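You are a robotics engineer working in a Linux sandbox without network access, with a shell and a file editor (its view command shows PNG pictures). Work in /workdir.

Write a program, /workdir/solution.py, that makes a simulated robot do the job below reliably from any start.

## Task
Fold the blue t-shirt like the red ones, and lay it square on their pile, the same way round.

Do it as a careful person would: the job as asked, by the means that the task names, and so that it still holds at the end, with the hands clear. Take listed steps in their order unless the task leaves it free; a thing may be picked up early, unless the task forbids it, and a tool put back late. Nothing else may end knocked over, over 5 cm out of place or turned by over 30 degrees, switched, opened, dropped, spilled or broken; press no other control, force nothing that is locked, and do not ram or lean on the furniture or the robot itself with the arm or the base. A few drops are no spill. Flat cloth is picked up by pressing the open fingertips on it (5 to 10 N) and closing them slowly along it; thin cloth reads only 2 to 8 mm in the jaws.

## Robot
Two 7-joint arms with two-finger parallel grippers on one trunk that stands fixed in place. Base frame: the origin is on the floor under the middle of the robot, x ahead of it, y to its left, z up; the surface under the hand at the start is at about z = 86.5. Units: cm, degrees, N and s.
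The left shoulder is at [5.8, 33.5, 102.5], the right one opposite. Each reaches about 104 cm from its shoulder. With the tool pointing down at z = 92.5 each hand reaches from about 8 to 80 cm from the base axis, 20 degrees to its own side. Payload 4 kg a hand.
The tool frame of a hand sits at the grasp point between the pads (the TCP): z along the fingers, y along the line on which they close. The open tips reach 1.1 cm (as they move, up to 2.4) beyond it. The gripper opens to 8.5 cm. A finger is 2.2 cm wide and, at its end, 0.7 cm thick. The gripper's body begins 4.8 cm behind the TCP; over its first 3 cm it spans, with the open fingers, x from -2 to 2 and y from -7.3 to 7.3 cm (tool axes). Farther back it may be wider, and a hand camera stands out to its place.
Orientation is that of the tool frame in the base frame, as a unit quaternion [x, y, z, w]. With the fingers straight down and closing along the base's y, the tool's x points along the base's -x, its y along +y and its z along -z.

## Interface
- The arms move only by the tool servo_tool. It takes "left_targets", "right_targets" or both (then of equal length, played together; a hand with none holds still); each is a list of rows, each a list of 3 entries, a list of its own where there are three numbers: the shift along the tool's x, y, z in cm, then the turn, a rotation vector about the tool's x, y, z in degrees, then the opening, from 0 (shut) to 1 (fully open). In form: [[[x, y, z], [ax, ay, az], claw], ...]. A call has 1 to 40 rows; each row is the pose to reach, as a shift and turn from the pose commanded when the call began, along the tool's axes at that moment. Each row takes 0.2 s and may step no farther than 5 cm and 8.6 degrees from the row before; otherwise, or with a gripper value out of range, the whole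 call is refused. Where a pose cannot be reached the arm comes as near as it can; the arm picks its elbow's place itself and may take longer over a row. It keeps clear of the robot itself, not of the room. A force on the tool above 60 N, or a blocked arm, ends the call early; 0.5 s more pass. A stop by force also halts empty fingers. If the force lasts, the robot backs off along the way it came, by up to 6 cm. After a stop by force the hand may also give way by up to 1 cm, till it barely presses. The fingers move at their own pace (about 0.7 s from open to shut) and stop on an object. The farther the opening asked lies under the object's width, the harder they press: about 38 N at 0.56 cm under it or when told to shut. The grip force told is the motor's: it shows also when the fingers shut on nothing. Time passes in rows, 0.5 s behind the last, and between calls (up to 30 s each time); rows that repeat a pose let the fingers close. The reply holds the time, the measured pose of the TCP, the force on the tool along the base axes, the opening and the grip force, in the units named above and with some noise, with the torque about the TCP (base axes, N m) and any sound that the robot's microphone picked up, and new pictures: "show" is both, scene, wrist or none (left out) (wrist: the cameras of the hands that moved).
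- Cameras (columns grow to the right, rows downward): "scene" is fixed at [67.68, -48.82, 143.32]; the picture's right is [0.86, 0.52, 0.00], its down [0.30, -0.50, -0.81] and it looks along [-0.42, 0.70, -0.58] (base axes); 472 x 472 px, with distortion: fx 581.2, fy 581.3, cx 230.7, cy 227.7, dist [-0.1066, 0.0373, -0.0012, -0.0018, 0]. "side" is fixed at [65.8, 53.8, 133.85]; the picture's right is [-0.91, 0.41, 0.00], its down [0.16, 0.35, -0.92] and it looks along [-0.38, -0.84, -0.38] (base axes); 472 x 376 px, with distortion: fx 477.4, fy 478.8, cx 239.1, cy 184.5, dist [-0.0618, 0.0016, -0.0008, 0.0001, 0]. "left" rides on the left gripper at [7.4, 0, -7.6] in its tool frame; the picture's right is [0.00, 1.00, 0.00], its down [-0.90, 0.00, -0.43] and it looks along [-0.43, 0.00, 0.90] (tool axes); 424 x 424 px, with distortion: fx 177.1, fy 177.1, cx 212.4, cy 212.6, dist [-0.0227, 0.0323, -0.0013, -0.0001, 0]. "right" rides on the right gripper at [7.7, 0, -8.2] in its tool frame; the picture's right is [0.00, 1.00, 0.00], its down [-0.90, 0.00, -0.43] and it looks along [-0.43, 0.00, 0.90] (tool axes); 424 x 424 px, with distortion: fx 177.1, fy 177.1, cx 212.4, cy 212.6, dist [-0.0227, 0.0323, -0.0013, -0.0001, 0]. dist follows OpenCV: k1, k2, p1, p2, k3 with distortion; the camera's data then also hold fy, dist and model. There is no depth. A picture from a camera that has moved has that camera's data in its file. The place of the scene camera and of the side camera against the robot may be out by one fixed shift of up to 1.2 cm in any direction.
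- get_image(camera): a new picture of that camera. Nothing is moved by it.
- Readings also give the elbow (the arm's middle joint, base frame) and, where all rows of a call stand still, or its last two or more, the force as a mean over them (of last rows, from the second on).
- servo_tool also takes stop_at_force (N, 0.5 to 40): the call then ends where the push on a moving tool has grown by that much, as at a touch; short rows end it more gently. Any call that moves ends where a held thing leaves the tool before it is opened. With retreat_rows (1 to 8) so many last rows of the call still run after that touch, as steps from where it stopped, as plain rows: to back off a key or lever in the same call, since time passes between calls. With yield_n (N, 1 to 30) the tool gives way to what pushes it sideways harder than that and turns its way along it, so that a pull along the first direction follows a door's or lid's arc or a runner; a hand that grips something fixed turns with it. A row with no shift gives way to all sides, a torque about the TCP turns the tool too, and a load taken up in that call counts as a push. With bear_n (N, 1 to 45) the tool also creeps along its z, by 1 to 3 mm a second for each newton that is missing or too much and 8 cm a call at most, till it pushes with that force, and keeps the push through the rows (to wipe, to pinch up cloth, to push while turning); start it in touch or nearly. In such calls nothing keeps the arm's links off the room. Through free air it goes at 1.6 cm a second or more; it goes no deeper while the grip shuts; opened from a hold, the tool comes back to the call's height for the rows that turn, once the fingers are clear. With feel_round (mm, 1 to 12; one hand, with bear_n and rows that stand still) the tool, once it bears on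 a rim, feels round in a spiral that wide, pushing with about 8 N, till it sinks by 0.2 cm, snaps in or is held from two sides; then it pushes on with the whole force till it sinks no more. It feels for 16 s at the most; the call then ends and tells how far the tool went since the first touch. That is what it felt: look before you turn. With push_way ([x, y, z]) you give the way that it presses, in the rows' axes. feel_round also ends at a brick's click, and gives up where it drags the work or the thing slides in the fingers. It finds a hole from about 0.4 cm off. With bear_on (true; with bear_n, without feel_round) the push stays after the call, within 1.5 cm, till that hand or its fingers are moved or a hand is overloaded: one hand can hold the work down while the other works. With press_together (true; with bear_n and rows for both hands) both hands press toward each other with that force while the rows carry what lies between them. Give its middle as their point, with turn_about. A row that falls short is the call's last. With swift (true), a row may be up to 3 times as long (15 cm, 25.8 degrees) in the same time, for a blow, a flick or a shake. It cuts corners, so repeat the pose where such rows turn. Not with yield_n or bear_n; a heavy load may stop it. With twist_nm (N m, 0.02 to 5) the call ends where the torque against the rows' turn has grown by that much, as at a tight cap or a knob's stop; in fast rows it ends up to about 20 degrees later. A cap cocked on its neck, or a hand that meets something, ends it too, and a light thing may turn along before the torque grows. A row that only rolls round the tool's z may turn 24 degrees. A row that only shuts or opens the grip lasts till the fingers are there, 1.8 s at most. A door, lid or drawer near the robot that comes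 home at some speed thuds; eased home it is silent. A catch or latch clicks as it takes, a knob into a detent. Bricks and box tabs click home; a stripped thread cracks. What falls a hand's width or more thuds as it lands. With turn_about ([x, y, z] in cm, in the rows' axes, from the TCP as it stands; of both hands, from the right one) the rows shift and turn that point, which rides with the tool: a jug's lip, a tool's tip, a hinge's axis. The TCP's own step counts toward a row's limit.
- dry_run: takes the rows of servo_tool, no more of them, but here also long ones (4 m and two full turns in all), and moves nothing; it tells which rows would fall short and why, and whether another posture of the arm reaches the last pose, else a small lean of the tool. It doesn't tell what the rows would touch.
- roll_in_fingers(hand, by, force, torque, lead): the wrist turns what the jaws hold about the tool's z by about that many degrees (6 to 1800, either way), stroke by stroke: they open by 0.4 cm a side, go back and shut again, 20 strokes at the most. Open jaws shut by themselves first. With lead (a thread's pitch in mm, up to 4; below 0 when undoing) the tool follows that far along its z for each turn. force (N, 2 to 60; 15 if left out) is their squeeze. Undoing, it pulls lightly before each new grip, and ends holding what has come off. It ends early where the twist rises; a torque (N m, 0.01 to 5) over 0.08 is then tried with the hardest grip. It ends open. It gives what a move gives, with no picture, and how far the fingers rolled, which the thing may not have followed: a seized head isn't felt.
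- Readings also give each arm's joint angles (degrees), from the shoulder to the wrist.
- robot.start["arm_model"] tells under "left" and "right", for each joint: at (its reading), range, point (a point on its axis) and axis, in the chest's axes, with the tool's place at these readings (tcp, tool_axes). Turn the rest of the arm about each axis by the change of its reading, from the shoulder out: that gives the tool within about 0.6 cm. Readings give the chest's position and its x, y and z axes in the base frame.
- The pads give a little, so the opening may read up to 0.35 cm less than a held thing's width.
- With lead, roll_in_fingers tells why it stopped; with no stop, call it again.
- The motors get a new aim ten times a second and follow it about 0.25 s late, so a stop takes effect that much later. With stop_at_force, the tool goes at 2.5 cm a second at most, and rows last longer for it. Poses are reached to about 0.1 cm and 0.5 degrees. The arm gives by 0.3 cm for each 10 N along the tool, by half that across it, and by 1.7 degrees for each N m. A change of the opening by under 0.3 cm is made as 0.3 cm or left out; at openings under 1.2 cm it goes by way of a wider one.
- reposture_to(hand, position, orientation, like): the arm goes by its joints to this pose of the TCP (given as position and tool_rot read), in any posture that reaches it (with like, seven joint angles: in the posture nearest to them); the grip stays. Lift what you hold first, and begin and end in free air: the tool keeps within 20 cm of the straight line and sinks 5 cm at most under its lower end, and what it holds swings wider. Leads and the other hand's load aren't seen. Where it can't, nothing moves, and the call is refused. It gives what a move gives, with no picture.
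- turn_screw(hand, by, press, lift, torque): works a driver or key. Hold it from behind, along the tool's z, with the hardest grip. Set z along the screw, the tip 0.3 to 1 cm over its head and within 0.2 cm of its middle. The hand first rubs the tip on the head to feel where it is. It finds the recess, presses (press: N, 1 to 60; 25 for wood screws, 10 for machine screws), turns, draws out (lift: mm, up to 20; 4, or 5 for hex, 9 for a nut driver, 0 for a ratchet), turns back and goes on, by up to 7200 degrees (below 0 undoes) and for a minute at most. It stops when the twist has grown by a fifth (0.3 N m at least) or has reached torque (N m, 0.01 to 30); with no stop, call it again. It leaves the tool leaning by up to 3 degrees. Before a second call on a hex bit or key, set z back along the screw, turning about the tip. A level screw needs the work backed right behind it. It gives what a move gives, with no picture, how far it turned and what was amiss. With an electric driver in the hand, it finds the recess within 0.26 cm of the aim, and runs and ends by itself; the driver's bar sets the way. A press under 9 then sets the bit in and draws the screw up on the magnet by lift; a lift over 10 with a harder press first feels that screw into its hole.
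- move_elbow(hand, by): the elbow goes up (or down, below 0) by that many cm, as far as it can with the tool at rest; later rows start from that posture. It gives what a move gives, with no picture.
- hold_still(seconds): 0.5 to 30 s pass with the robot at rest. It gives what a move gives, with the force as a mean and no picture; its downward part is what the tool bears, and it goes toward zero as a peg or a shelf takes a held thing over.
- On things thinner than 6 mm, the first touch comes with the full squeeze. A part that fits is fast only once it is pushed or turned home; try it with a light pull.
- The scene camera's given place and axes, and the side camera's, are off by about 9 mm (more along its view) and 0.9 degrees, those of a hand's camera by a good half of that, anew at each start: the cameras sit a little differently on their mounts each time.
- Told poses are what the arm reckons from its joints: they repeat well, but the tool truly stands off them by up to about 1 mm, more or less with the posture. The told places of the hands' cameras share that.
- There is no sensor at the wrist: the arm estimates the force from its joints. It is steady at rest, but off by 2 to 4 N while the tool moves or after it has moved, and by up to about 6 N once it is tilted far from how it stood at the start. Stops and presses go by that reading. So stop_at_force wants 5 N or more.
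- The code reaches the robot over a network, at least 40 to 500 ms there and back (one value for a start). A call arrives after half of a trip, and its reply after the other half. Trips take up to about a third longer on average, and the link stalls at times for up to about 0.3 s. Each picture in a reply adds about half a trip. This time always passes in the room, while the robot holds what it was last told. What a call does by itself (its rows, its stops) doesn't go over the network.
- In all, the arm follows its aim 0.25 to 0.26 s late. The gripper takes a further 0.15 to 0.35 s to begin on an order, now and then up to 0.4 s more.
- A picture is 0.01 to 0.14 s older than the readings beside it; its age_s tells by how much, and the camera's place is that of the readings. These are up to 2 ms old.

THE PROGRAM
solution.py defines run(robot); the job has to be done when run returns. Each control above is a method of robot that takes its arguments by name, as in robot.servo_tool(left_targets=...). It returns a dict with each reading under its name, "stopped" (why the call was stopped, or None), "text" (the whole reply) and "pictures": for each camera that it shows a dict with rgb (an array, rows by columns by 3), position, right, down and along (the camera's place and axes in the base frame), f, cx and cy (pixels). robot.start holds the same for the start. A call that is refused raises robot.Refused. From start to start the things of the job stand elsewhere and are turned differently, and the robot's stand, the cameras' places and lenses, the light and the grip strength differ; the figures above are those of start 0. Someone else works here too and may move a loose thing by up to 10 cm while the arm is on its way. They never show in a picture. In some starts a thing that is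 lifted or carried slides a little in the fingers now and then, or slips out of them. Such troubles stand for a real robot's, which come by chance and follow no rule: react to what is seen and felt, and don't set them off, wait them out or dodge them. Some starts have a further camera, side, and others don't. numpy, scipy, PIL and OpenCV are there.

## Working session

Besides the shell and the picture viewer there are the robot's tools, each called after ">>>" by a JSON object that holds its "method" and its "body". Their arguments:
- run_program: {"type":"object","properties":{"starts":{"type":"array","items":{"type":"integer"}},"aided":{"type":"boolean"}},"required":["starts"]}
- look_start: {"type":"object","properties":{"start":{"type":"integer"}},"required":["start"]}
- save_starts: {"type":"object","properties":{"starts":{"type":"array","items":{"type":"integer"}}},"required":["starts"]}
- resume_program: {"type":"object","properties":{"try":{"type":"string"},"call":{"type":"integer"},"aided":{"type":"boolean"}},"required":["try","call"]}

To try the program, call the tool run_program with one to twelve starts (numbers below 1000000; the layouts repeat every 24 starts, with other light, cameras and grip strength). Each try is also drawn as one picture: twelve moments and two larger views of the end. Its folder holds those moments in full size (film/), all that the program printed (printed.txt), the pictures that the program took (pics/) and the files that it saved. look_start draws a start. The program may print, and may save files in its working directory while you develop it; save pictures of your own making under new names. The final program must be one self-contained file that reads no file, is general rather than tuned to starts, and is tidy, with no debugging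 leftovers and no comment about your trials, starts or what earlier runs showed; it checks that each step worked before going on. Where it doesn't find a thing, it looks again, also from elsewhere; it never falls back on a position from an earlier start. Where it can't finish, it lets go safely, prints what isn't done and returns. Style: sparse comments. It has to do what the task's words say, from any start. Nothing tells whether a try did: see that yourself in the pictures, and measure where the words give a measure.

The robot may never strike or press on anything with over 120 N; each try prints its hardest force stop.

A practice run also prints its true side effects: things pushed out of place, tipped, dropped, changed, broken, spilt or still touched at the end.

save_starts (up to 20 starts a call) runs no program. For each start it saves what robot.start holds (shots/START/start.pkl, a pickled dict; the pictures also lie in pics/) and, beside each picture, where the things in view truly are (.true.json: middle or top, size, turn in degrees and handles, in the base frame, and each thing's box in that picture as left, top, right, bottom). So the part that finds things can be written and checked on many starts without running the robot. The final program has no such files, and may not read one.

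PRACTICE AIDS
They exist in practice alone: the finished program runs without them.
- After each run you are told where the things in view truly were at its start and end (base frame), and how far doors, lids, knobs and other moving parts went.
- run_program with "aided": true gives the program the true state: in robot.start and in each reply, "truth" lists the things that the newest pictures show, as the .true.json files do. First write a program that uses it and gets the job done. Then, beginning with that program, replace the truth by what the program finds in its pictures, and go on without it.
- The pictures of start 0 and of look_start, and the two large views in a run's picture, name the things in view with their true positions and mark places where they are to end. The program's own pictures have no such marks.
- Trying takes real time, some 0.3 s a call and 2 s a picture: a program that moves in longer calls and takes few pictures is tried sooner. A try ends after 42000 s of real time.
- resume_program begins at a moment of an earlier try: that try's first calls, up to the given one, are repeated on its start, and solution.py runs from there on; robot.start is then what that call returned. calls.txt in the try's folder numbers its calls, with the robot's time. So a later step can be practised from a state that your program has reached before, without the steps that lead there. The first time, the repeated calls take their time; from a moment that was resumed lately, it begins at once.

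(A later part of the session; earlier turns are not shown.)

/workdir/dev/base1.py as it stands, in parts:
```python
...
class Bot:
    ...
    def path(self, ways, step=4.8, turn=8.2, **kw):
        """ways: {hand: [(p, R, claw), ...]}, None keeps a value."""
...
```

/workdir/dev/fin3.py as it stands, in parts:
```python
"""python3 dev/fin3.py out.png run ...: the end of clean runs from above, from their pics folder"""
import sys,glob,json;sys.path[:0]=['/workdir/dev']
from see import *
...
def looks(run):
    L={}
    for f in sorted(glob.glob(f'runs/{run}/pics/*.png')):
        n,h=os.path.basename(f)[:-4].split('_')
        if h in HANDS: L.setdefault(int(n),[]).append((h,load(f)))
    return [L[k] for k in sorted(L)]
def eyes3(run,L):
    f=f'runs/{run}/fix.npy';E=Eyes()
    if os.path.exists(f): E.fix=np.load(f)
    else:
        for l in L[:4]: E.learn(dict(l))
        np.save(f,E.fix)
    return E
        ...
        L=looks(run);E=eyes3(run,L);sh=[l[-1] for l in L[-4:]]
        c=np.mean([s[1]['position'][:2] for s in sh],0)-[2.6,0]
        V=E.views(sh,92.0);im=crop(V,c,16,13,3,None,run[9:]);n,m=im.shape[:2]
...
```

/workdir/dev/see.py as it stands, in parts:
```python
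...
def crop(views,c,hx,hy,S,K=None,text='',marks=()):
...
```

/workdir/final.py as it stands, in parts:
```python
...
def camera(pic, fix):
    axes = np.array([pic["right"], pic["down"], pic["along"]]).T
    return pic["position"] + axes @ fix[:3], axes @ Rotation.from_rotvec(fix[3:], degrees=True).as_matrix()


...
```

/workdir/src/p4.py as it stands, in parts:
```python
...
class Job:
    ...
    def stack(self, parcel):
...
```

>>> {"method": "run_program", "body": {"starts": [123,124,125,142]}}

```text
start 123: the program ran to its end; ended at 305 s after 88 calls; force stops 0; side effects: none; picture: runs/023_start123/film.png
truly, at the start (base frame, cm): small blue t-shirt middle [48.2, 3.1, 90.0], its own corners (two of the hem, then the upper outer ends) [[52.4, 5.0, 86.8], [48.3, 4.4, 86.6], [41.5, 8.4, 86.6], [53.4, -6.0, 86.6]], the middle of its top edge [43.6, 0.0, 87.1], 21% lying open
truly, at the end (base frame, cm): small blue t-shirt middle [43.4, -53.5, 91.9], its own corners (two of the hem, then the upper outer ends) [[52.7, -51.5, 91.2], [50.6, -57.0, 91.6], [45.3, -58.6, 92.2], [44.5, -53.2, 91.4]], the middle of its top edge [55.2, -55.0, 90.8], 28% lying open; folded red t-shirt middle [45.2, -53.9, 89.6], turned -89.0 degrees; folded red t-shirt middle [46.2, -53.6, 87.5], turned -92.0 degrees; iron middle [57.0, -90.0, 93.1], turned -90.0 degrees
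  38.1 s  hanging it from a corner
  60.8 s  laying it out by its ends
  82.3 s  laying it out by its hem
 110.3 s  laying it out by its shoulders
 136.7 s  folding the sides in
 177.9 s  folding the sides in
 217.5 s  folding the hem up
 246.1 s  laying it on the pile
 304.7 s  on the pile: [22.5 18.3] cm against its [22.4 18.3], [0.1 0.8] cm off its middle, turned by 0 degrees, 2.8 cm thick, sticking out by 0.7 cm
Done: the blue t-shirt lies folded on the pile.

start 124: the program ran to its end; ended at 290 s after 77 calls; force stops 0; side effects: none; picture: runs/023_start124/film.png
truly, at the start (base frame, cm): small blue t-shirt middle [45.0, 52.6, 90.0], its own corners (two of the hem, then the upper outer ends) [[49.4, 53.7, 86.8], [45.3, 53.9, 86.6], [39.5, 59.2, 86.6], [48.2, 42.7, 86.6]], the middle of its top edge [39.9, 50.5, 87.1], 20% lying open; folded red t-shirt middle [41.8, -8.1, 89.6], turned -88.0 degrees; folded red t-shirt middle [42.8, -7.6, 87.5], turned -90.0 degrees
truly, at the end (base frame, cm): small blue t-shirt middle [39.2, -7.6, 92.1], its own corners (two of the hem, then the upper outer ends) [[48.2, -4.0, 92.5], [48.0, -12.2, 90.8], [39.5, -12.2, 91.6], [40.1, -2.3, 92.2]], the middle of its top edge [50.0, -6.2, 90.9], 24% lying open; folded red t-shirt middle [41.8, -8.1, 89.6], turned -88.0 degrees; folded red t-shirt middle [42.8, -7.6, 87.5], turned -90.0 degrees; iron heat dial middle [52.0, -46.5, 93.4], turned to 0.0 degrees (shut 0.0, open 270.0); iron middle [52.0, -45.0, 93.1], turned -90.0 degrees
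truly, parts that move: iron heat dial turns from 0 (shut) to 270 (open) degrees: 0 at the start, 0 to 0 on the way, 0 at the end; top left linen drawer slides from 0 (shut) to 328 (open) mm: 0 at the start, 0 to 0 on the way, 0 at the end; upper left linen drawer slides from 0 (shut) to 328 (open) mm: 0 at the start, 0 to 0 on the way, 0 at the end; top right linen drawer slides from 0 (shut) to 328 (open) mm: 0 at the start, 0 to 0 on the way, 0 at the end
  36.9 s  hanging it from a corner
  64.6 s  laying it out by its ends
  90.8 s  hanging it from a corner
 112.2 s  laying it out by its ends
 134.8 s  laying it out by its hem
 161.0 s  folding the sides in
 187.4 s  folding the sides in
 212.0 s  folding the hem up
 235.1 s  laying it on the pile
 290.1 s  on the pile: [21.1 16.5] cm against its [22.5 18.3], [-1.3  0.5] cm off its middle, turned by 3 degrees, 3.3 cm thick, sticking out by 0.9 cm
Done: the blue t-shirt lies folded on the pile.

start 125: the program ran to its end; ended at 245 s after 74 calls; force stops 0; side effects: none; picture: runs/023_start125/film.png
truly, at the start (base frame, cm): small blue t-shirt middle [40.7, 21.2, 90.0], its own corners (two of the hem, then the upper outer ends) [[45.3, 21.1, 86.8], [41.4, 22.4, 86.6], [37.2, 29.0, 86.6], [41.2, 10.8, 86.6]], the middle of its top edge [35.2, 20.6, 87.1], 21% lying open; top left linen drawer middle [41.8, 7.5, 69.2], slid to 0.0 (shut 0.0, open 32.8)
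truly, at the end (base frame, cm): small blue t-shirt middle [39.4, -37.7, 91.9], its own corners (two of the hem, then the upper outer ends) [[46.4, -35.8, 91.4], [46.9, -43.0, 91.4], [41.2, -41.6, 91.6], [39.6, -33.7, 92.5]], the middle of its top edge [52.0, -36.9, 90.8], 28% lying open; folded red t-shirt middle [41.6, -37.9, 89.6], turned -88.0 degrees; folded red t-shirt middle [42.6, -37.4, 87.5], turned -91.0 degrees; iron middle [52.0, -75.0, 93.1], turned -90.0 degrees
truly, parts that move: top left linen drawer slides from 0 (shut) to 328 (open) mm: 0 at the start, 0 to 0 on the way, 0 at the end; upper left linen drawer slides from 0 (shut) to 328 (open) mm: 0 at the start, 0 to 0 on the way, 0 at the end; top right linen drawer slides from 0 (shut) to 328 (open) mm: 0 at the start, 0 to 0 on the way, 0 at the end
  35.1 s  hanging it from a corner
  57.4 s  laying it out by its ends
  78.4 s  laying it out by its hem
 101.8 s  folding the sides in
 133.7 s  folding the sides in
 167.8 s  folding the hem up
 195.5 s  laying it on the pile
 245.1 s  on the pile: [24.  17.4] cm against its [22.4 18.3], [-0.2 -0.5] cm off its middle, turned by -0 degrees, 2.9 cm thick, sticking out by 0.7 cm
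Done: the blue t-shirt lies folded on the pile.

start 142: the program ran to its end; ended at 232 s after 63 calls; force stops 0; side effects: none; picture: runs/023_start142/film.png
truly, at the start (base frame, cm): small blue t-shirt middle [60.2, 38.3, 90.0], its own corners (two of the hem, then the upper outer ends) [[64.8, 38.6, 86.8], [60.7, 39.5, 86.6], [55.9, 45.7, 86.6], [61.7, 27.9, 86.6]], the middle of its top edge [54.8, 37.0, 87.1], 21% lying open; folded red t-shirt middle [54.5, -13.9, 89.6], turned -89.0 degrees; folded red t-shirt middle [55.5, -13.5, 87.5], turned -91.0 degrees
truly, at the end (base frame, cm): small blue t-shirt middle [53.1, -13.8, 92.0], its own corners (two of the hem, then the upper outer ends) [[60.3, -11.2, 91.1], [61.2, -19.1, 91.0], [56.5, -14.8, 91.5], [56.0, -6.9, 92.3]], the middle of its top edge [65.2, -13.3, 90.8], 27% lying open; folded red t-shirt middle [54.5, -13.9, 89.6], turned -89.0 degrees; folded red t-shirt middle [55.5, -13.5, 87.5], turned -91.0 degrees; iron middle [67.0, -50.0, 93.1], turned -90.0 degrees
  34.0 s  hanging it from a corner
  56.2 s  laying it out by its ends
  78.9 s  laying it out by its hem
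  98.8 s  folding the sides in
 126.2 s  folding the sides in
 152.2 s  folding the hem up
 176.1 s  laying it on the pile
 231.8 s  on the pile: [22.8 18. ] cm against its [22.6 18.4], [ 0.2 -0.9] cm off its middle, turned by -4 degrees, 3.0 cm thick, sticking out by 0.5 cm
Done: the blue t-shirt lies folded on the pile.
```

```bash
cd /workdir; md5sum solution.py; python3 dev/fin3.py tmp/f23.png 023_start{123,124,125,142}; cat > dev/ends.py <<'E'
"""python3 dev/ends.py out.png run ...: the two large end views of each run"""
import sys
from PIL import Image
runs=sys.argv[2:];o=Image.new('RGB',(400*len(runs),800))
for k,r in enumerate(runs):
    im=Image.open(f'runs/{r}/film.png')
    o.paste(im.crop((120,600,520,1000)),(400*k,0));o.paste(im.crop((760,600,1160,1000)),(400*k,400))
o.save(sys.argv[1])
E
python3 dev/ends.py tmp/e23.png 023_start{123,124,125,142}
```

```text
229be4b687e4968348b42850497be664  solution.py
```

View /workdir/tmp/f23.png

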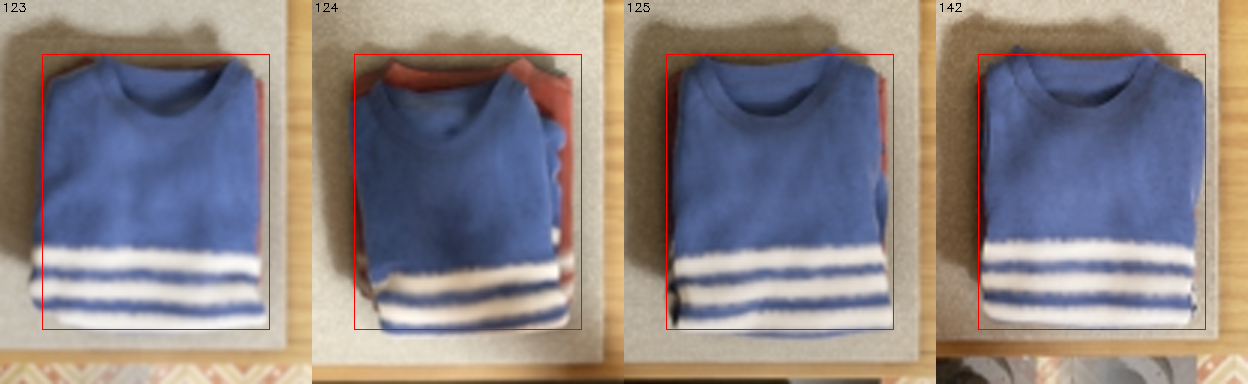

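View /workdir/tmp/e23.png

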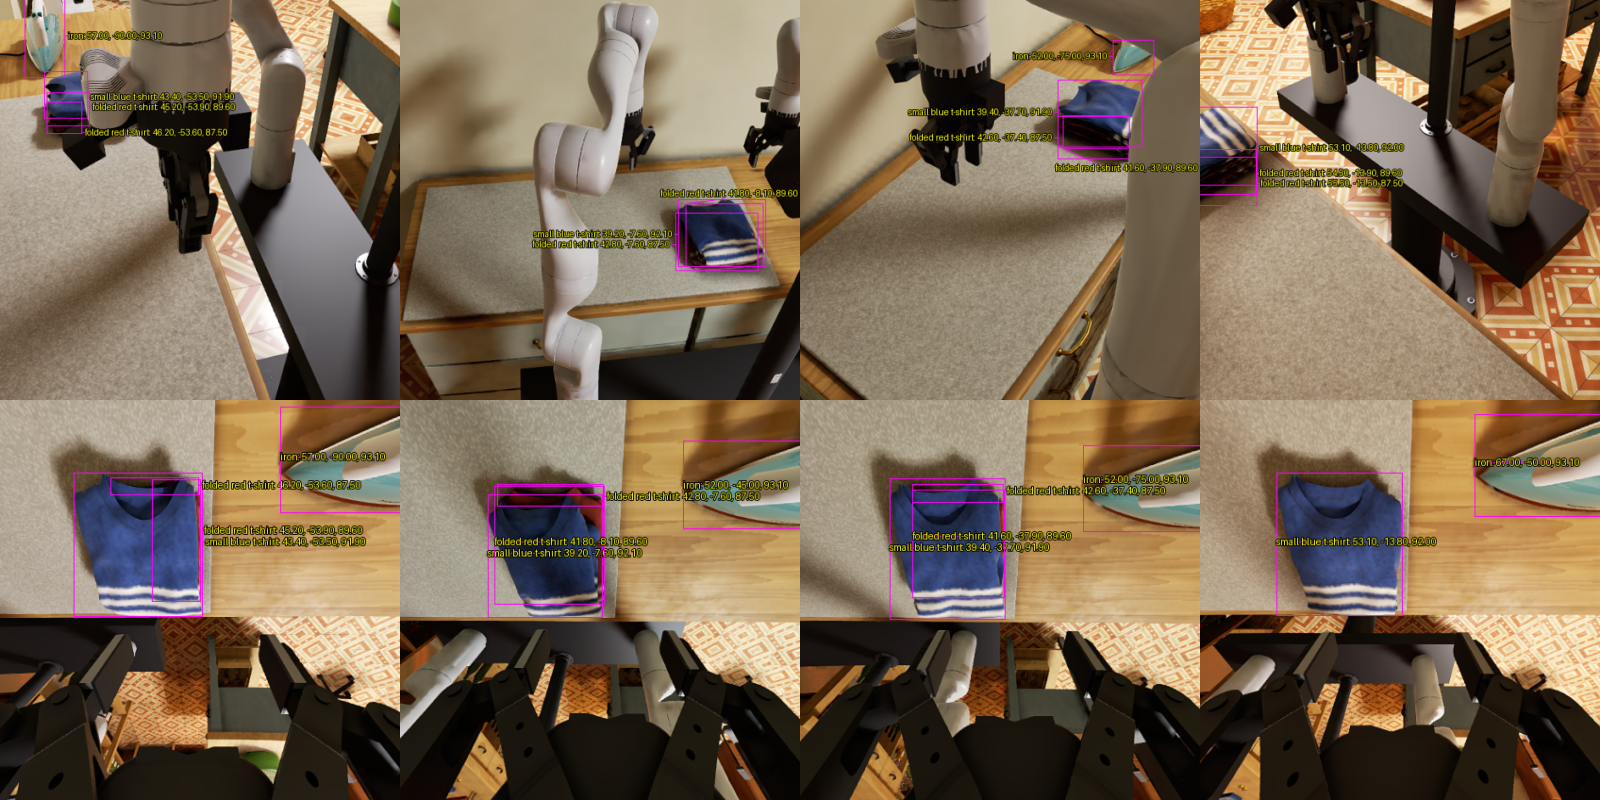

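>>> {"method": "run_program", "body": {"starts": [127,128,132,134,137,138,139,140]}}

```text
start 127: the program ran to its end; ended at 293 s after 84 calls; force stops 0; side effects: none; picture: runs/024_start127/film.png
truly, at the start (base frame, cm): small blue t-shirt middle [58.6, 7.2, 90.0], its own corners (two of the hem, then the upper outer ends) [[62.6, 9.5, 86.8], [58.6, 8.5, 86.6], [51.6, 11.9, 86.6], [64.6, -1.5, 86.6]], the middle of its top edge [54.3, 3.7, 87.1], 21% lying open
truly, at the end (base frame, cm): small blue t-shirt middle [54.0, -53.6, 91.9], its own corners (two of the hem, then the upper outer ends) [[64.5, -49.3, 91.3], [61.2, -62.2, 91.3], [56.4, -60.2, 91.2], [55.4, -54.7, 92.4]], the middle of its top edge [66.2, -54.2, 90.6], 30% lying open; folded red t-shirt middle [54.5, -54.0, 89.6], turned -89.0 degrees; folded red t-shirt middle [55.5, -53.5, 87.5], turned -91.0 degrees; iron heat dial middle [67.0, -91.5, 93.4], turned to 0.0 degrees (shut 0.0, open 270.0); iron middle [67.0, -90.0, 93.1], turned -90.0 degrees
truly, parts that move: iron heat dial turns from 0 (shut) to 270 (open) degrees: 0 at the start, 0 to 0 on the way, 0 at the end
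  38.1 s  hanging it from a corner
  59.3 s  laying it out by its ends
  79.4 s  laying it out by its hem
 102.9 s  laying it out by its shoulders
 127.7 s  folding the sides in
 161.3 s  folding the sides in
 218.2 s  folding the hem up
 240.2 s  laying it on the pile
 293.0 s  on the pile: [23.  19.9] cm against its [22.5 18.2], [0.5 0.1] cm off its middle, turned by -1 degrees, 2.4 cm thick, sticking out by 0.3 cm
Done: the blue t-shirt lies folded on the pile.

start 128: the program ran to its end; ended at 335 s after 90 calls; force stops 0; side effects: none; picture: runs/024_start128/film.png
truly, at the start (base frame, cm): small blue t-shirt middle [56.5, 1.7, 90.0], its own corners (two of the hem, then the upper outer ends) [[61.1, 2.3, 86.8], [57.0, 2.9, 86.6], [51.8, 8.8, 86.6], [58.7, -8.5, 86.6]], the middle of its top edge [51.2, 0.1, 87.1], 20% lying open
truly, at the end (base frame, cm): small blue t-shirt middle [52.5, -52.8, 91.9], its own corners (two of the hem, then the upper outer ends) [[60.6, -53.2, 92.3], [61.2, -58.3, 91.5], [51.9, -53.1, 91.1], [54.1, -53.0, 92.2]], the middle of its top edge [64.2, -53.0, 90.8], 27% lying open; folded red t-shirt middle [54.9, -53.4, 89.6], turned -90.0 degrees; folded red t-shirt middle [55.9, -53.1, 87.5], turned -93.0 degrees; iron heat dial middle [67.0, -91.5, 93.4], turned to 0.0 degrees (shut 0.0, open 270.0); iron middle [67.0, -90.0, 93.1], turned -90.0 degrees
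truly, parts that move: iron heat dial turns from 0 (shut) to 270 (open) degrees: 0 at the start, 0 to 0 on the way, 0 at the end
  42.4 s  hanging it from a corner
  65.9 s  laying it out by its ends
  87.8 s  laying it out by its hem
 113.8 s  laying it out by its shoulders
 142.4 s  folding the sides in
 180.4 s  folding the sides in
 205.2 s  an arm fell short of where it was sent
 217.7 s  folding the sides in
 249.7 s  folding the hem up
 274.3 s  laying it on the pile
 334.1 s  on the pile: [22.1 18.9] cm against its [22.4 18.2], [-1.1  0.7] cm off its middle, turned by 2 degrees, 3.0 cm thick, sticking out by 0.4 cm
Done: the blue t-shirt lies folded on the pile.

start 132: the program ran to its end; ended at 597 s after 161 calls; force stops 0; side effects: none; picture: runs/024_start132/film.png
truly, at the start (base frame, cm): small blue t-shirt middle [58.8, 6.4, 90.0], its own corners (two of the hem, then the upper outer ends) [[62.8, 8.6, 86.8], [58.8, 7.7, 86.6], [51.8, 11.3, 86.6], [64.5, -2.4, 86.6]], the middle of its top edge [54.4, 3.0, 87.1], 21% lying open
truly, at the end (base frame, cm): small blue t-shirt middle [52.9, -52.4, 92.0], its own corners (two of the hem, then the upper outer ends) [[60.7, -51.1, 92.9], [61.3, -58.0, 91.3], [55.7, -53.6, 91.2], [53.2, -51.1, 92.2]], the middle of its top edge [64.6, -51.9, 90.8], 27% lying open; folded red t-shirt middle [54.5, -53.0, 89.6], turned -87.0 degrees; folded red t-shirt middle [55.6, -52.4, 87.5], turned -90.0 degrees; iron heat dial middle [67.0, -91.5, 93.4], turned to 0.0 degrees (shut 0.0, open 270.0); iron middle [67.0, -90.0, 93.1], turned -90.0 degrees
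truly, parts that move: top left linen drawer slides from 0 (shut) to 328 (open) mm: 0 at the start, 0 to 0 on the way, 0 at the end; upper left linen drawer slides from 0 (shut) to 328 (open) mm: 0 at the start, 0 to 0 on the way, 0 at the end; iron heat dial turns from 0 (shut) to 270 (open) degrees: 0 at the start, 0 to 0 on the way, 0 at the end
  42.6 s  hanging it from a corner
  65.3 s  laying it out by its ends
  88.5 s  laying it out by its hem
 113.9 s  folding the sides in
 149.0 s  folding the sides in
 186.8 s  folding the hem up
 217.7 s  laying it on the pile
 277.9 s  on the pile: [26.6 18.6] cm against its [22.5 18.3], [-0.5  2. ] cm off its middle, turned by 10 degrees, 2.8 cm thick, sticking out by 0.9 cm
 277.9 s  its size differs from the pile's; starting over
 287.5 s  hanging it from a corner
 314.6 s  hanging it from a corner
 338.1 s  laying it out by its ends
 361.3 s  laying it out by its hem
 386.3 s  laying it out by its shoulders
 413.9 s  folding the sides in
 455.7 s  folding the sides in
 513.8 s  folding the hem up
 539.4 s  laying it on the pile
 596.9 s  on the pile: [22.7 18.6] cm against its [22.5 18.3], [-0.   0.3] cm off its middle, turned by -1 degrees, 3.0 cm thick, sticking out by 0.6 cm
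Done: the blue t-shirt lies folded on the pile.

start 134: the program ran to its end; ended at 787 s after 211 calls; force stops 0; side effects: none; picture: runs/024_start134/film.png
truly, at the start (base frame, cm): small blue t-shirt middle [44.3, 50.5, 90.0], its own corners (two of the hem, then the upper outer ends) [[48.3, 52.6, 86.8], [44.3, 51.8, 86.6], [37.4, 55.5, 86.6], [49.9, 41.6, 86.6]], the middle of its top edge [39.9, 47.1, 87.1], 21% lying open; folded red t-shirt middle [44.5, -9.0, 89.6], turned -89.0 degrees; folded red t-shirt middle [45.5, -8.6, 87.5], turned -91.0 degrees
truly, at the end (base frame, cm): small blue t-shirt middle [42.8, -8.3, 92.1], its own corners (two of the hem, then the upper outer ends) [[50.8, -6.8, 91.5], [49.5, -12.6, 91.8], [45.9, -8.4, 91.2], [42.5, -5.9, 92.5]], the middle of its top edge [54.2, -6.6, 90.8], 26% lying open; folded red t-shirt middle [44.5, -9.0, 89.6], turned -89.0 degrees; folded red t-shirt middle [45.5, -8.6, 87.5], turned -91.0 degrees; iron middle [57.0, -45.0, 93.1], turned -90.0 degrees
truly, parts that move: iron heat dial turns from 0 (shut) to 270 (open) degrees: 0 at the start, 0 to 0 on the way, 0 at the end; top left linen drawer slides from 0 (shut) to 328 (open) mm: 0 at the start, 0 to 0 on the way, 0 at the end; upper left linen drawer slides from 0 (shut) to 328 (open) mm: 0 at the start, 0 to 0 on the way, 0 at the end; top right linen drawer slides from 0 (shut) to 328 (open) mm: 0 at the start, 0 to 0 on the way, 0 at the end
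  35.9 s  hanging it from a corner
  59.8 s  laying it out by its ends
  83.3 s  laying it out by its hem
 104.6 s  folding the sides in
 132.4 s  folding the sides in
 158.5 s  folding the hem up
 174.7 s  the fingers shut on nothing
 193.9 s  folding the hem up
 219.6 s  laying it on the pile
 268.9 s  on the pile: [24.6 18.4] cm against its [22.6 18.3], [-0.3  0.5] cm off its middle, turned by 1 degrees, 3.1 cm thick, sticking out by 1.9 cm
 286.7 s  on the pile: [24.7 18.5] cm against its [22.6 18.3], [-0.3  0.5] cm off its middle, turned by 1 degrees, 3.0 cm thick, sticking out by 1.7 cm
 303.7 s  on the pile: [26.  18.4] cm against its [22.6 18.3], [-1.   0.5] cm off its middle, turned by -0 degrees, 3.0 cm thick, sticking out by 1.4 cm
 303.7 s  its size differs from the pile's; starting over
 311.6 s  hanging it from a corner
 340.4 s  hanging it from a corner
 363.7 s  laying it out by its ends
 381.5 s  hanging it from a corner
 404.4 s  laying it out by its ends
 430.6 s  laying it out by its sleeves
 452.4 s  hanging it from a corner
 474.3 s  laying it out by its ends
 497.9 s  laying it out by its sleeves
 520.3 s  hanging it from a corner
 532.4 s  the fingers shut on nothing
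 546.7 s  hanging it from a corner
 568.0 s  laying it out by its ends
 592.5 s  hanging it from a corner
 612.4 s  laying it out by its ends
 632.0 s  laying it out by its hem
 653.9 s  folding the sides in
 682.7 s  folding the sides in
 712.2 s  folding the hem up
 735.7 s  laying it on the pile
 786.9 s  on the pile: [22.8 17.7] cm against its [22.6 18.3], [-0.4  1.2] cm off its middle, turned by 3 degrees, 2.9 cm thick, sticking out by 0.4 cm
Done: the blue t-shirt lies folded on the pile.

start 137: the program ran to its end; ended at 288 s after 78 calls; force stops 0; side effects: none; picture: runs/024_start137/film.png
truly, at the start (base frame, cm): small blue t-shirt middle [50.6, 26.4, 90.0], its own corners (two of the hem, then the upper outer ends) [[54.6, 28.7, 86.8], [50.6, 27.7, 86.6], [43.5, 31.1, 86.6], [56.6, 17.8, 86.6]], the middle of its top edge [46.4, 22.9, 87.1], 21% lying open; top left linen drawer middle [46.8, 12.5, 69.2], slid to 0.0 (shut 0.0, open 32.8); folded red t-shirt middle [44.8, -33.4, 89.6], turned -91.0 degrees
truly, at the end (base frame, cm): small blue t-shirt middle [43.4, -32.9, 92.0], its own corners (two of the hem, then the upper outer ends) [[53.1, -26.0, 90.8], [50.4, -38.8, 91.3], [45.3, -33.7, 92.2], [46.2, -30.2, 92.2]], the middle of its top edge [55.4, -33.2, 90.8], 28% lying open; folded red t-shirt middle [44.8, -33.4, 89.6], turned -91.0 degrees; folded red t-shirt middle [45.8, -33.2, 87.5], turned -94.0 degrees; iron middle [57.0, -70.0, 93.1], turned -90.0 degrees
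truly, parts that move: top left linen drawer slides from 0 (shut) to 328 (open) mm: 0 at the start, 0 to 0 on the way, 0 at the end; upper left linen drawer slides from 0 (shut) to 328 (open) mm: 0 at the start, 0 to 0 on the way, 0 at the end; top right linen drawer slides from 0 (shut) to 328 (open) mm: 0 at the start, 0 to 0 on the way, 0 at the end
  36.4 s  hanging it from a corner
  60.6 s  laying it out by its ends
  82.2 s  laying it out by its hem
 109.3 s  folding the sides in
 145.0 s  folding the sides in
 183.2 s  folding the hem up
 210.4 s  laying it on the pile
 267.1 s  on the pile: [22.9 18.6] cm against its [22.4 18.3], [ 0.1 -0.1] cm off its middle, turned by -3 degrees, 2.7 cm thick, sticking out by 1.2 cm
 287.5 s  on the pile: [22.9 18.5] cm against its [22.4 18.3], [ 0.1 -0.2] cm off its middle, turned by -3 degrees, 2.9 cm thick, sticking out by 0.8 cm
Done: the blue t-shirt lies folded on the pile.

start 138: the program ran to its end; ended at 260 s after 79 calls; force stops 0; side effects: none; picture: runs/024_start138/film.png
truly, at the start (base frame, cm): small blue t-shirt middle [57.6, -4.8, 90.0], its own corners (two of the hem, then the upper outer ends) [[62.1, -3.8, 86.8], [58.0, -3.5, 86.6], [52.3, 1.9, 86.6], [60.6, -14.8, 86.6]], the middle of its top edge [52.4, -6.8, 87.1], 21% lying open
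truly, at the end (base frame, cm): small blue t-shirt middle [47.4, -58.3, 92.0], its own corners (two of the hem, then the upper outer ends) [[57.2, -52.6, 91.1], [54.1, -64.4, 92.1], [49.1, -62.3, 91.9], [46.9, -56.1, 91.6]], the middle of its top edge [59.5, -58.4, 90.8], 28% lying open; folded red t-shirt middle [49.0, -58.6, 89.6], turned -89.0 degrees; folded red t-shirt middle [50.0, -58.2, 87.5], turned -91.0 degrees; iron heat dial middle [62.0, -96.5, 93.4], turned to 0.0 degrees (shut 0.0, open 270.0); iron middle [62.0, -95.0, 93.1], turned -90.0 degrees
truly, parts that move: iron heat dial turns from 0 (shut) to 270 (open) degrees: 0 at the start, 0 to 0 on the way, 0 at the end
  39.1 s  hanging it from a corner
  62.8 s  laying it out by its ends
  84.0 s  laying it out by its hem
 110.5 s  folding the sides in
 140.5 s  folding the sides in
 173.7 s  folding the hem up
 201.5 s  laying it on the pile
 259.7 s  on the pile: [23.1 18.2] cm against its [22.6 18.5], [0.3 0. ] cm off its middle, turned by -3 degrees, 3.0 cm thick, sticking out by 0.5 cm
Done: the blue t-shirt lies folded on the pile.

start 139: the program ran to its end; ended at 275 s after 78 calls; force stops 0; side effects: none; picture: runs/024_start139/film.png
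truly, at the start (base frame, cm): small blue t-shirt middle [54.8, -5.8, 90.0], its own corners (two of the hem, then the upper outer ends) [[59.4, -5.2, 86.8], [55.3, -4.6, 86.6], [50.1, 1.3, 86.6], [57.0, -16.1, 86.6]], the middle of its top edge [49.5, -7.4, 87.1], 21% lying open
truly, at the end (base frame, cm): small blue t-shirt middle [47.1, -58.5, 91.9], its own corners (two of the hem, then the upper outer ends) [[57.1, -58.2, 91.4], [56.1, -62.7, 92.0], [48.8, -59.4, 91.1], [48.3, -53.7, 92.3]], the middle of its top edge [58.1, -58.3, 90.9], 26% lying open; folded red t-shirt middle [49.5, -59.0, 89.6], turned -88.0 degrees; folded red t-shirt middle [50.5, -58.5, 87.5], turned -91.0 degrees; iron middle [62.0, -95.0, 93.1], turned -90.0 degrees
  42.1 s  hanging it from a corner
  66.8 s  laying it out by its ends
  89.3 s  laying it out by its hem
 114.2 s  folding the sides in
 143.8 s  folding the sides in
 179.4 s  folding the hem up
 214.1 s  laying it on the pile
 274.2 s  on the pile: [21.5 18.2] cm against its [22.3 18.2], [-1.4 -0.1] cm off its middle, turned by -2 degrees, 3.0 cm thick, sticking out by 0.4 cm
Done: the blue t-shirt lies folded on the pile.

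start 140: the program ran to its end; ended at 258 s after 81 calls; force stops 0; side effects: none; picture: runs/024_start140/film.png
truly, at the start (base frame, cm): small blue t-shirt middle [53.8, -7.1, 90.0], its own corners (two of the hem, then the upper outer ends) [[58.2, -5.9, 86.8], [54.1, -5.8, 86.6], [48.2, -0.6, 86.6], [57.1, -17.0, 86.6]], the middle of its top edge [48.7, -9.2, 87.1], 21% lying open; top left linen drawer middle [51.8, -12.5, 69.2], slid to 0.0 (shut 0.0, open 32.8)
truly, at the end (base frame, cm): small blue t-shirt middle [47.5, -58.6, 92.0], its own corners (two of the hem, then the upper outer ends) [[56.2, -56.9, 91.8], [54.7, -65.1, 91.4], [49.2, -60.5, 91.1], [49.0, -56.9, 91.9]], the middle of its top edge [59.1, -58.3, 90.8], 26% lying open; folded red t-shirt middle [49.5, -58.9, 89.6], turned -89.0 degrees; folded red t-shirt middle [50.5, -58.5, 87.5], turned -91.0 degrees; iron heat dial middle [62.0, -96.5, 93.4], turned to 0.0 degrees (shut 0.0, open 270.0); iron middle [62.0, -95.0, 93.1], turned -90.0 degrees
truly, parts that move: top left linen drawer slides from 0 (shut) to 328 (open) mm: 0 at the start, 0 to 0 on the way, 0 at the end; iron heat dial turns from 0 (shut) to 270 (open) degrees: 0 at the start, 0 to 0 on the way, 0 at the end
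  39.0 s  hanging it from a corner
  60.6 s  laying it out by its ends
  81.6 s  laying it out by its hem
 111.7 s  folding the sides in
 139.9 s  folding the sides in
 172.2 s  folding the hem up
 204.2 s  laying it on the pile
 258.2 s  on the pile: [22.  18.2] cm against its [22.5 18.2], [-0.3  0.2] cm off its middle, turned by -1 degrees, 3.0 cm thick, sticking out by 0.6 cm
Done: the blue t-shirt lies folded on the pile.
```

```bash
cd /workdir; md5sum solution.py runs/024_start127/solution.py runs/023_start123/solution.py; python3 dev/fin3.py tmp/f24.png 024_start{127,128,132,134,137,138,139,140}; python3 dev/ends.py tmp/e24a.png 024_start{127,128,132,134}; python3 dev/ends.py tmp/e24b.png 024_start{137,138,139,140}
```

```text
229be4b687e4968348b42850497be664  solution.py
229be4b687e4968348b42850497be664  runs/024_start127/solution.py
229be4b687e4968348b42850497be664  runs/023_start123/solution.py
```

View /workdir/tmp/f24.png

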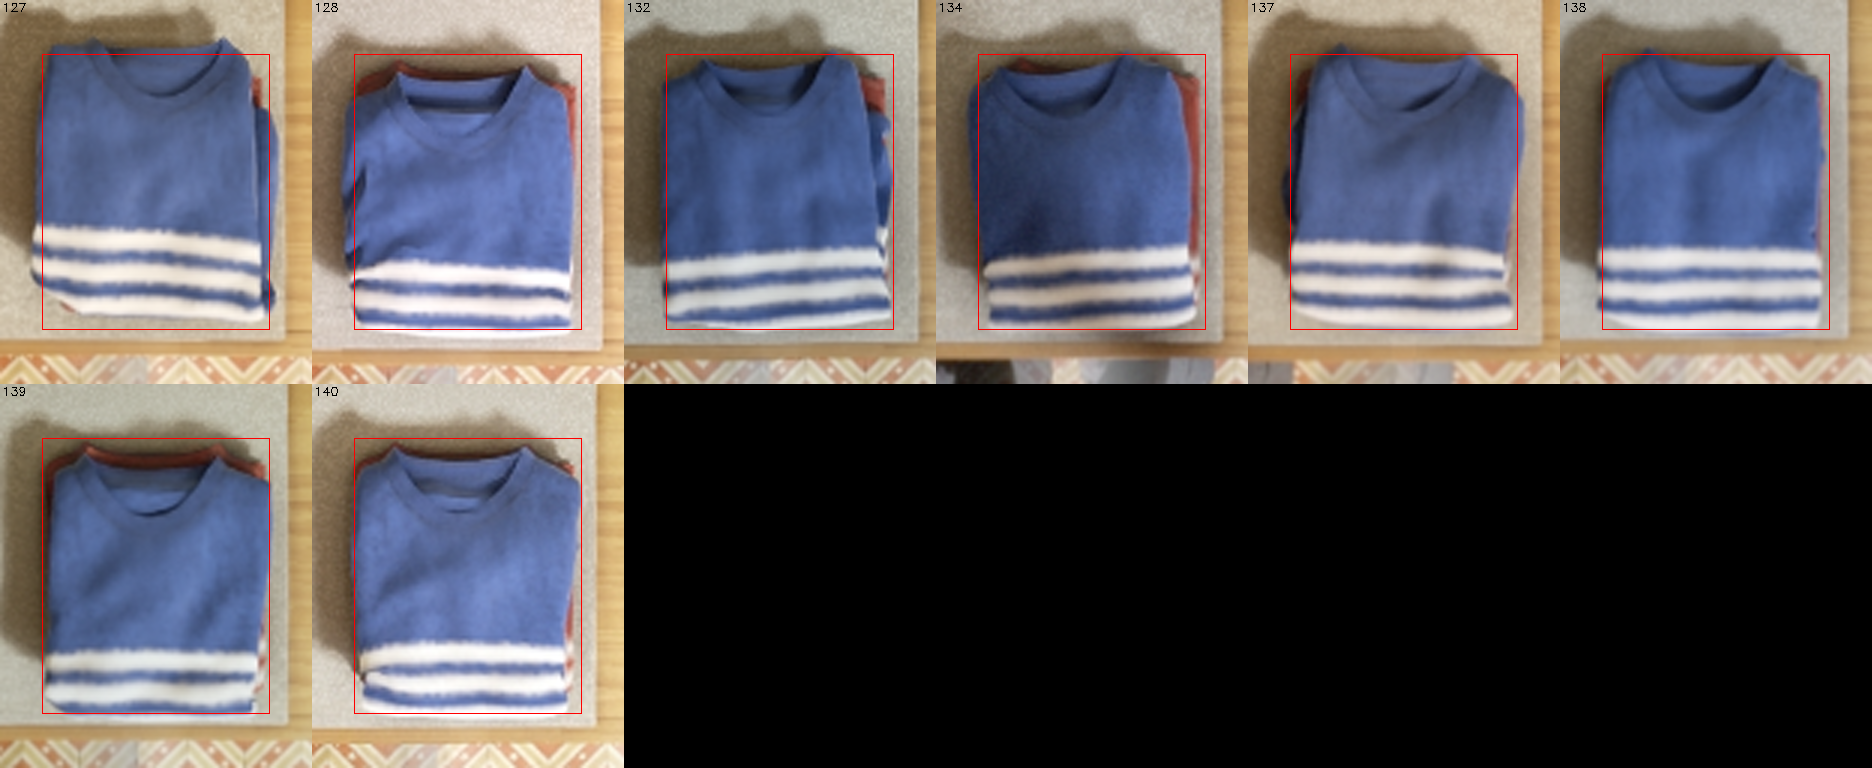

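View /workdir/tmp/e24a.png

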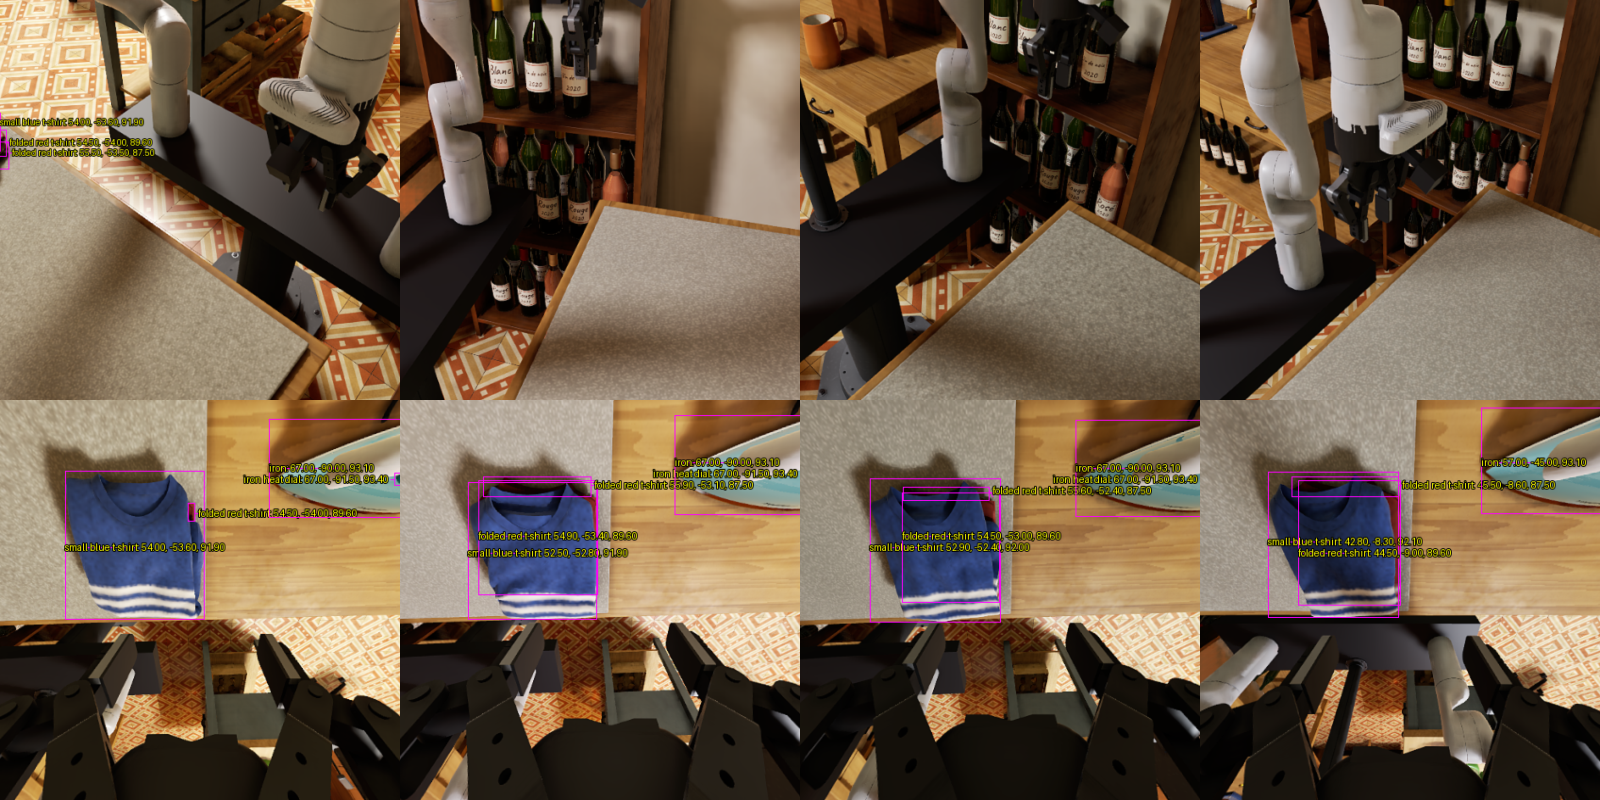

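View /workdir/tmp/e24b.png

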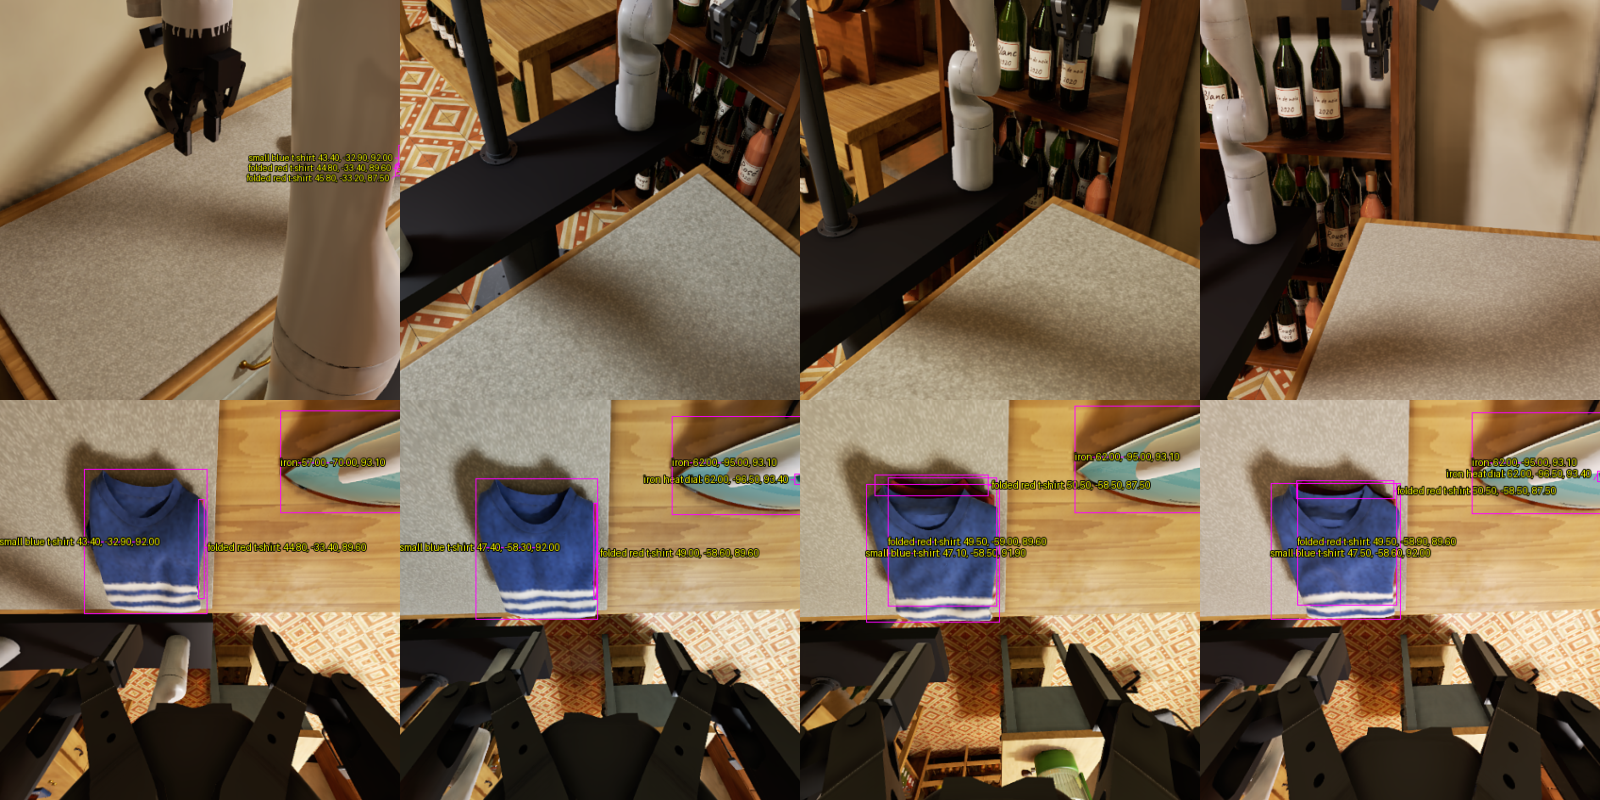

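```bash
cd /workdir; cat > tmp/e16.py <<'E'
import sys;sys.path[:0]=['/workdir/dev']
from fin3 import *
ims=[]
for run in sys.argv[2:]:
    L=looks(run);E=eyes3(run,L);sh=[l[-1] for l in L[-4:]]
    c=np.mean([s[1]['position'][:2] for s in sh],0)-[2.6,0]
    S=40;xs=c[0]+13-np.arange(26*S)/S;ys=c[1]-3-np.arange(10*S)/S
    X,Y=np.meshgrid(xs,ys,indexing='ij');pic=sh[2][1]
    eye,axes=camera(pic,E.fix[6:]);x,y,d=np.moveaxis((np.stack([X,Y,X*0+92.0],-1)-eye)@axes,-1,0);x,y=x/d,y/d
    k1,k2,p1,p2,k3=pic['dist'];r2=x*x+y*y;g=1+r2*(k1+r2*k2)
    im=cv2.remap(pic['rgb'][...,::-1].copy(),(pic['cx']+pic['f']*x*g).astype('f4'),(pic['cy']+pic['f']*y*g).astype('f4'),cv2.INTER_CUBIC)
    im=(255*(im/255)**0.6).astype('u1')
    for k in range(10):
        for r in range(0,26*S,2*S): cv2.line(im,(k*S,r),(k*S,r+10),(0,255,255),1)
    cv2.putText(im,run[9:]+' ticks 1 cm',(4,30),0,0.7,(0,0,0),2);ims.append(im)
cv2.imwrite(sys.argv[1],np.hstack(ims))
E
python3 tmp/e16.py tmp/z24.png 024_start127 024_start132 023_start124 021_start130
```

```text
(no output)
```

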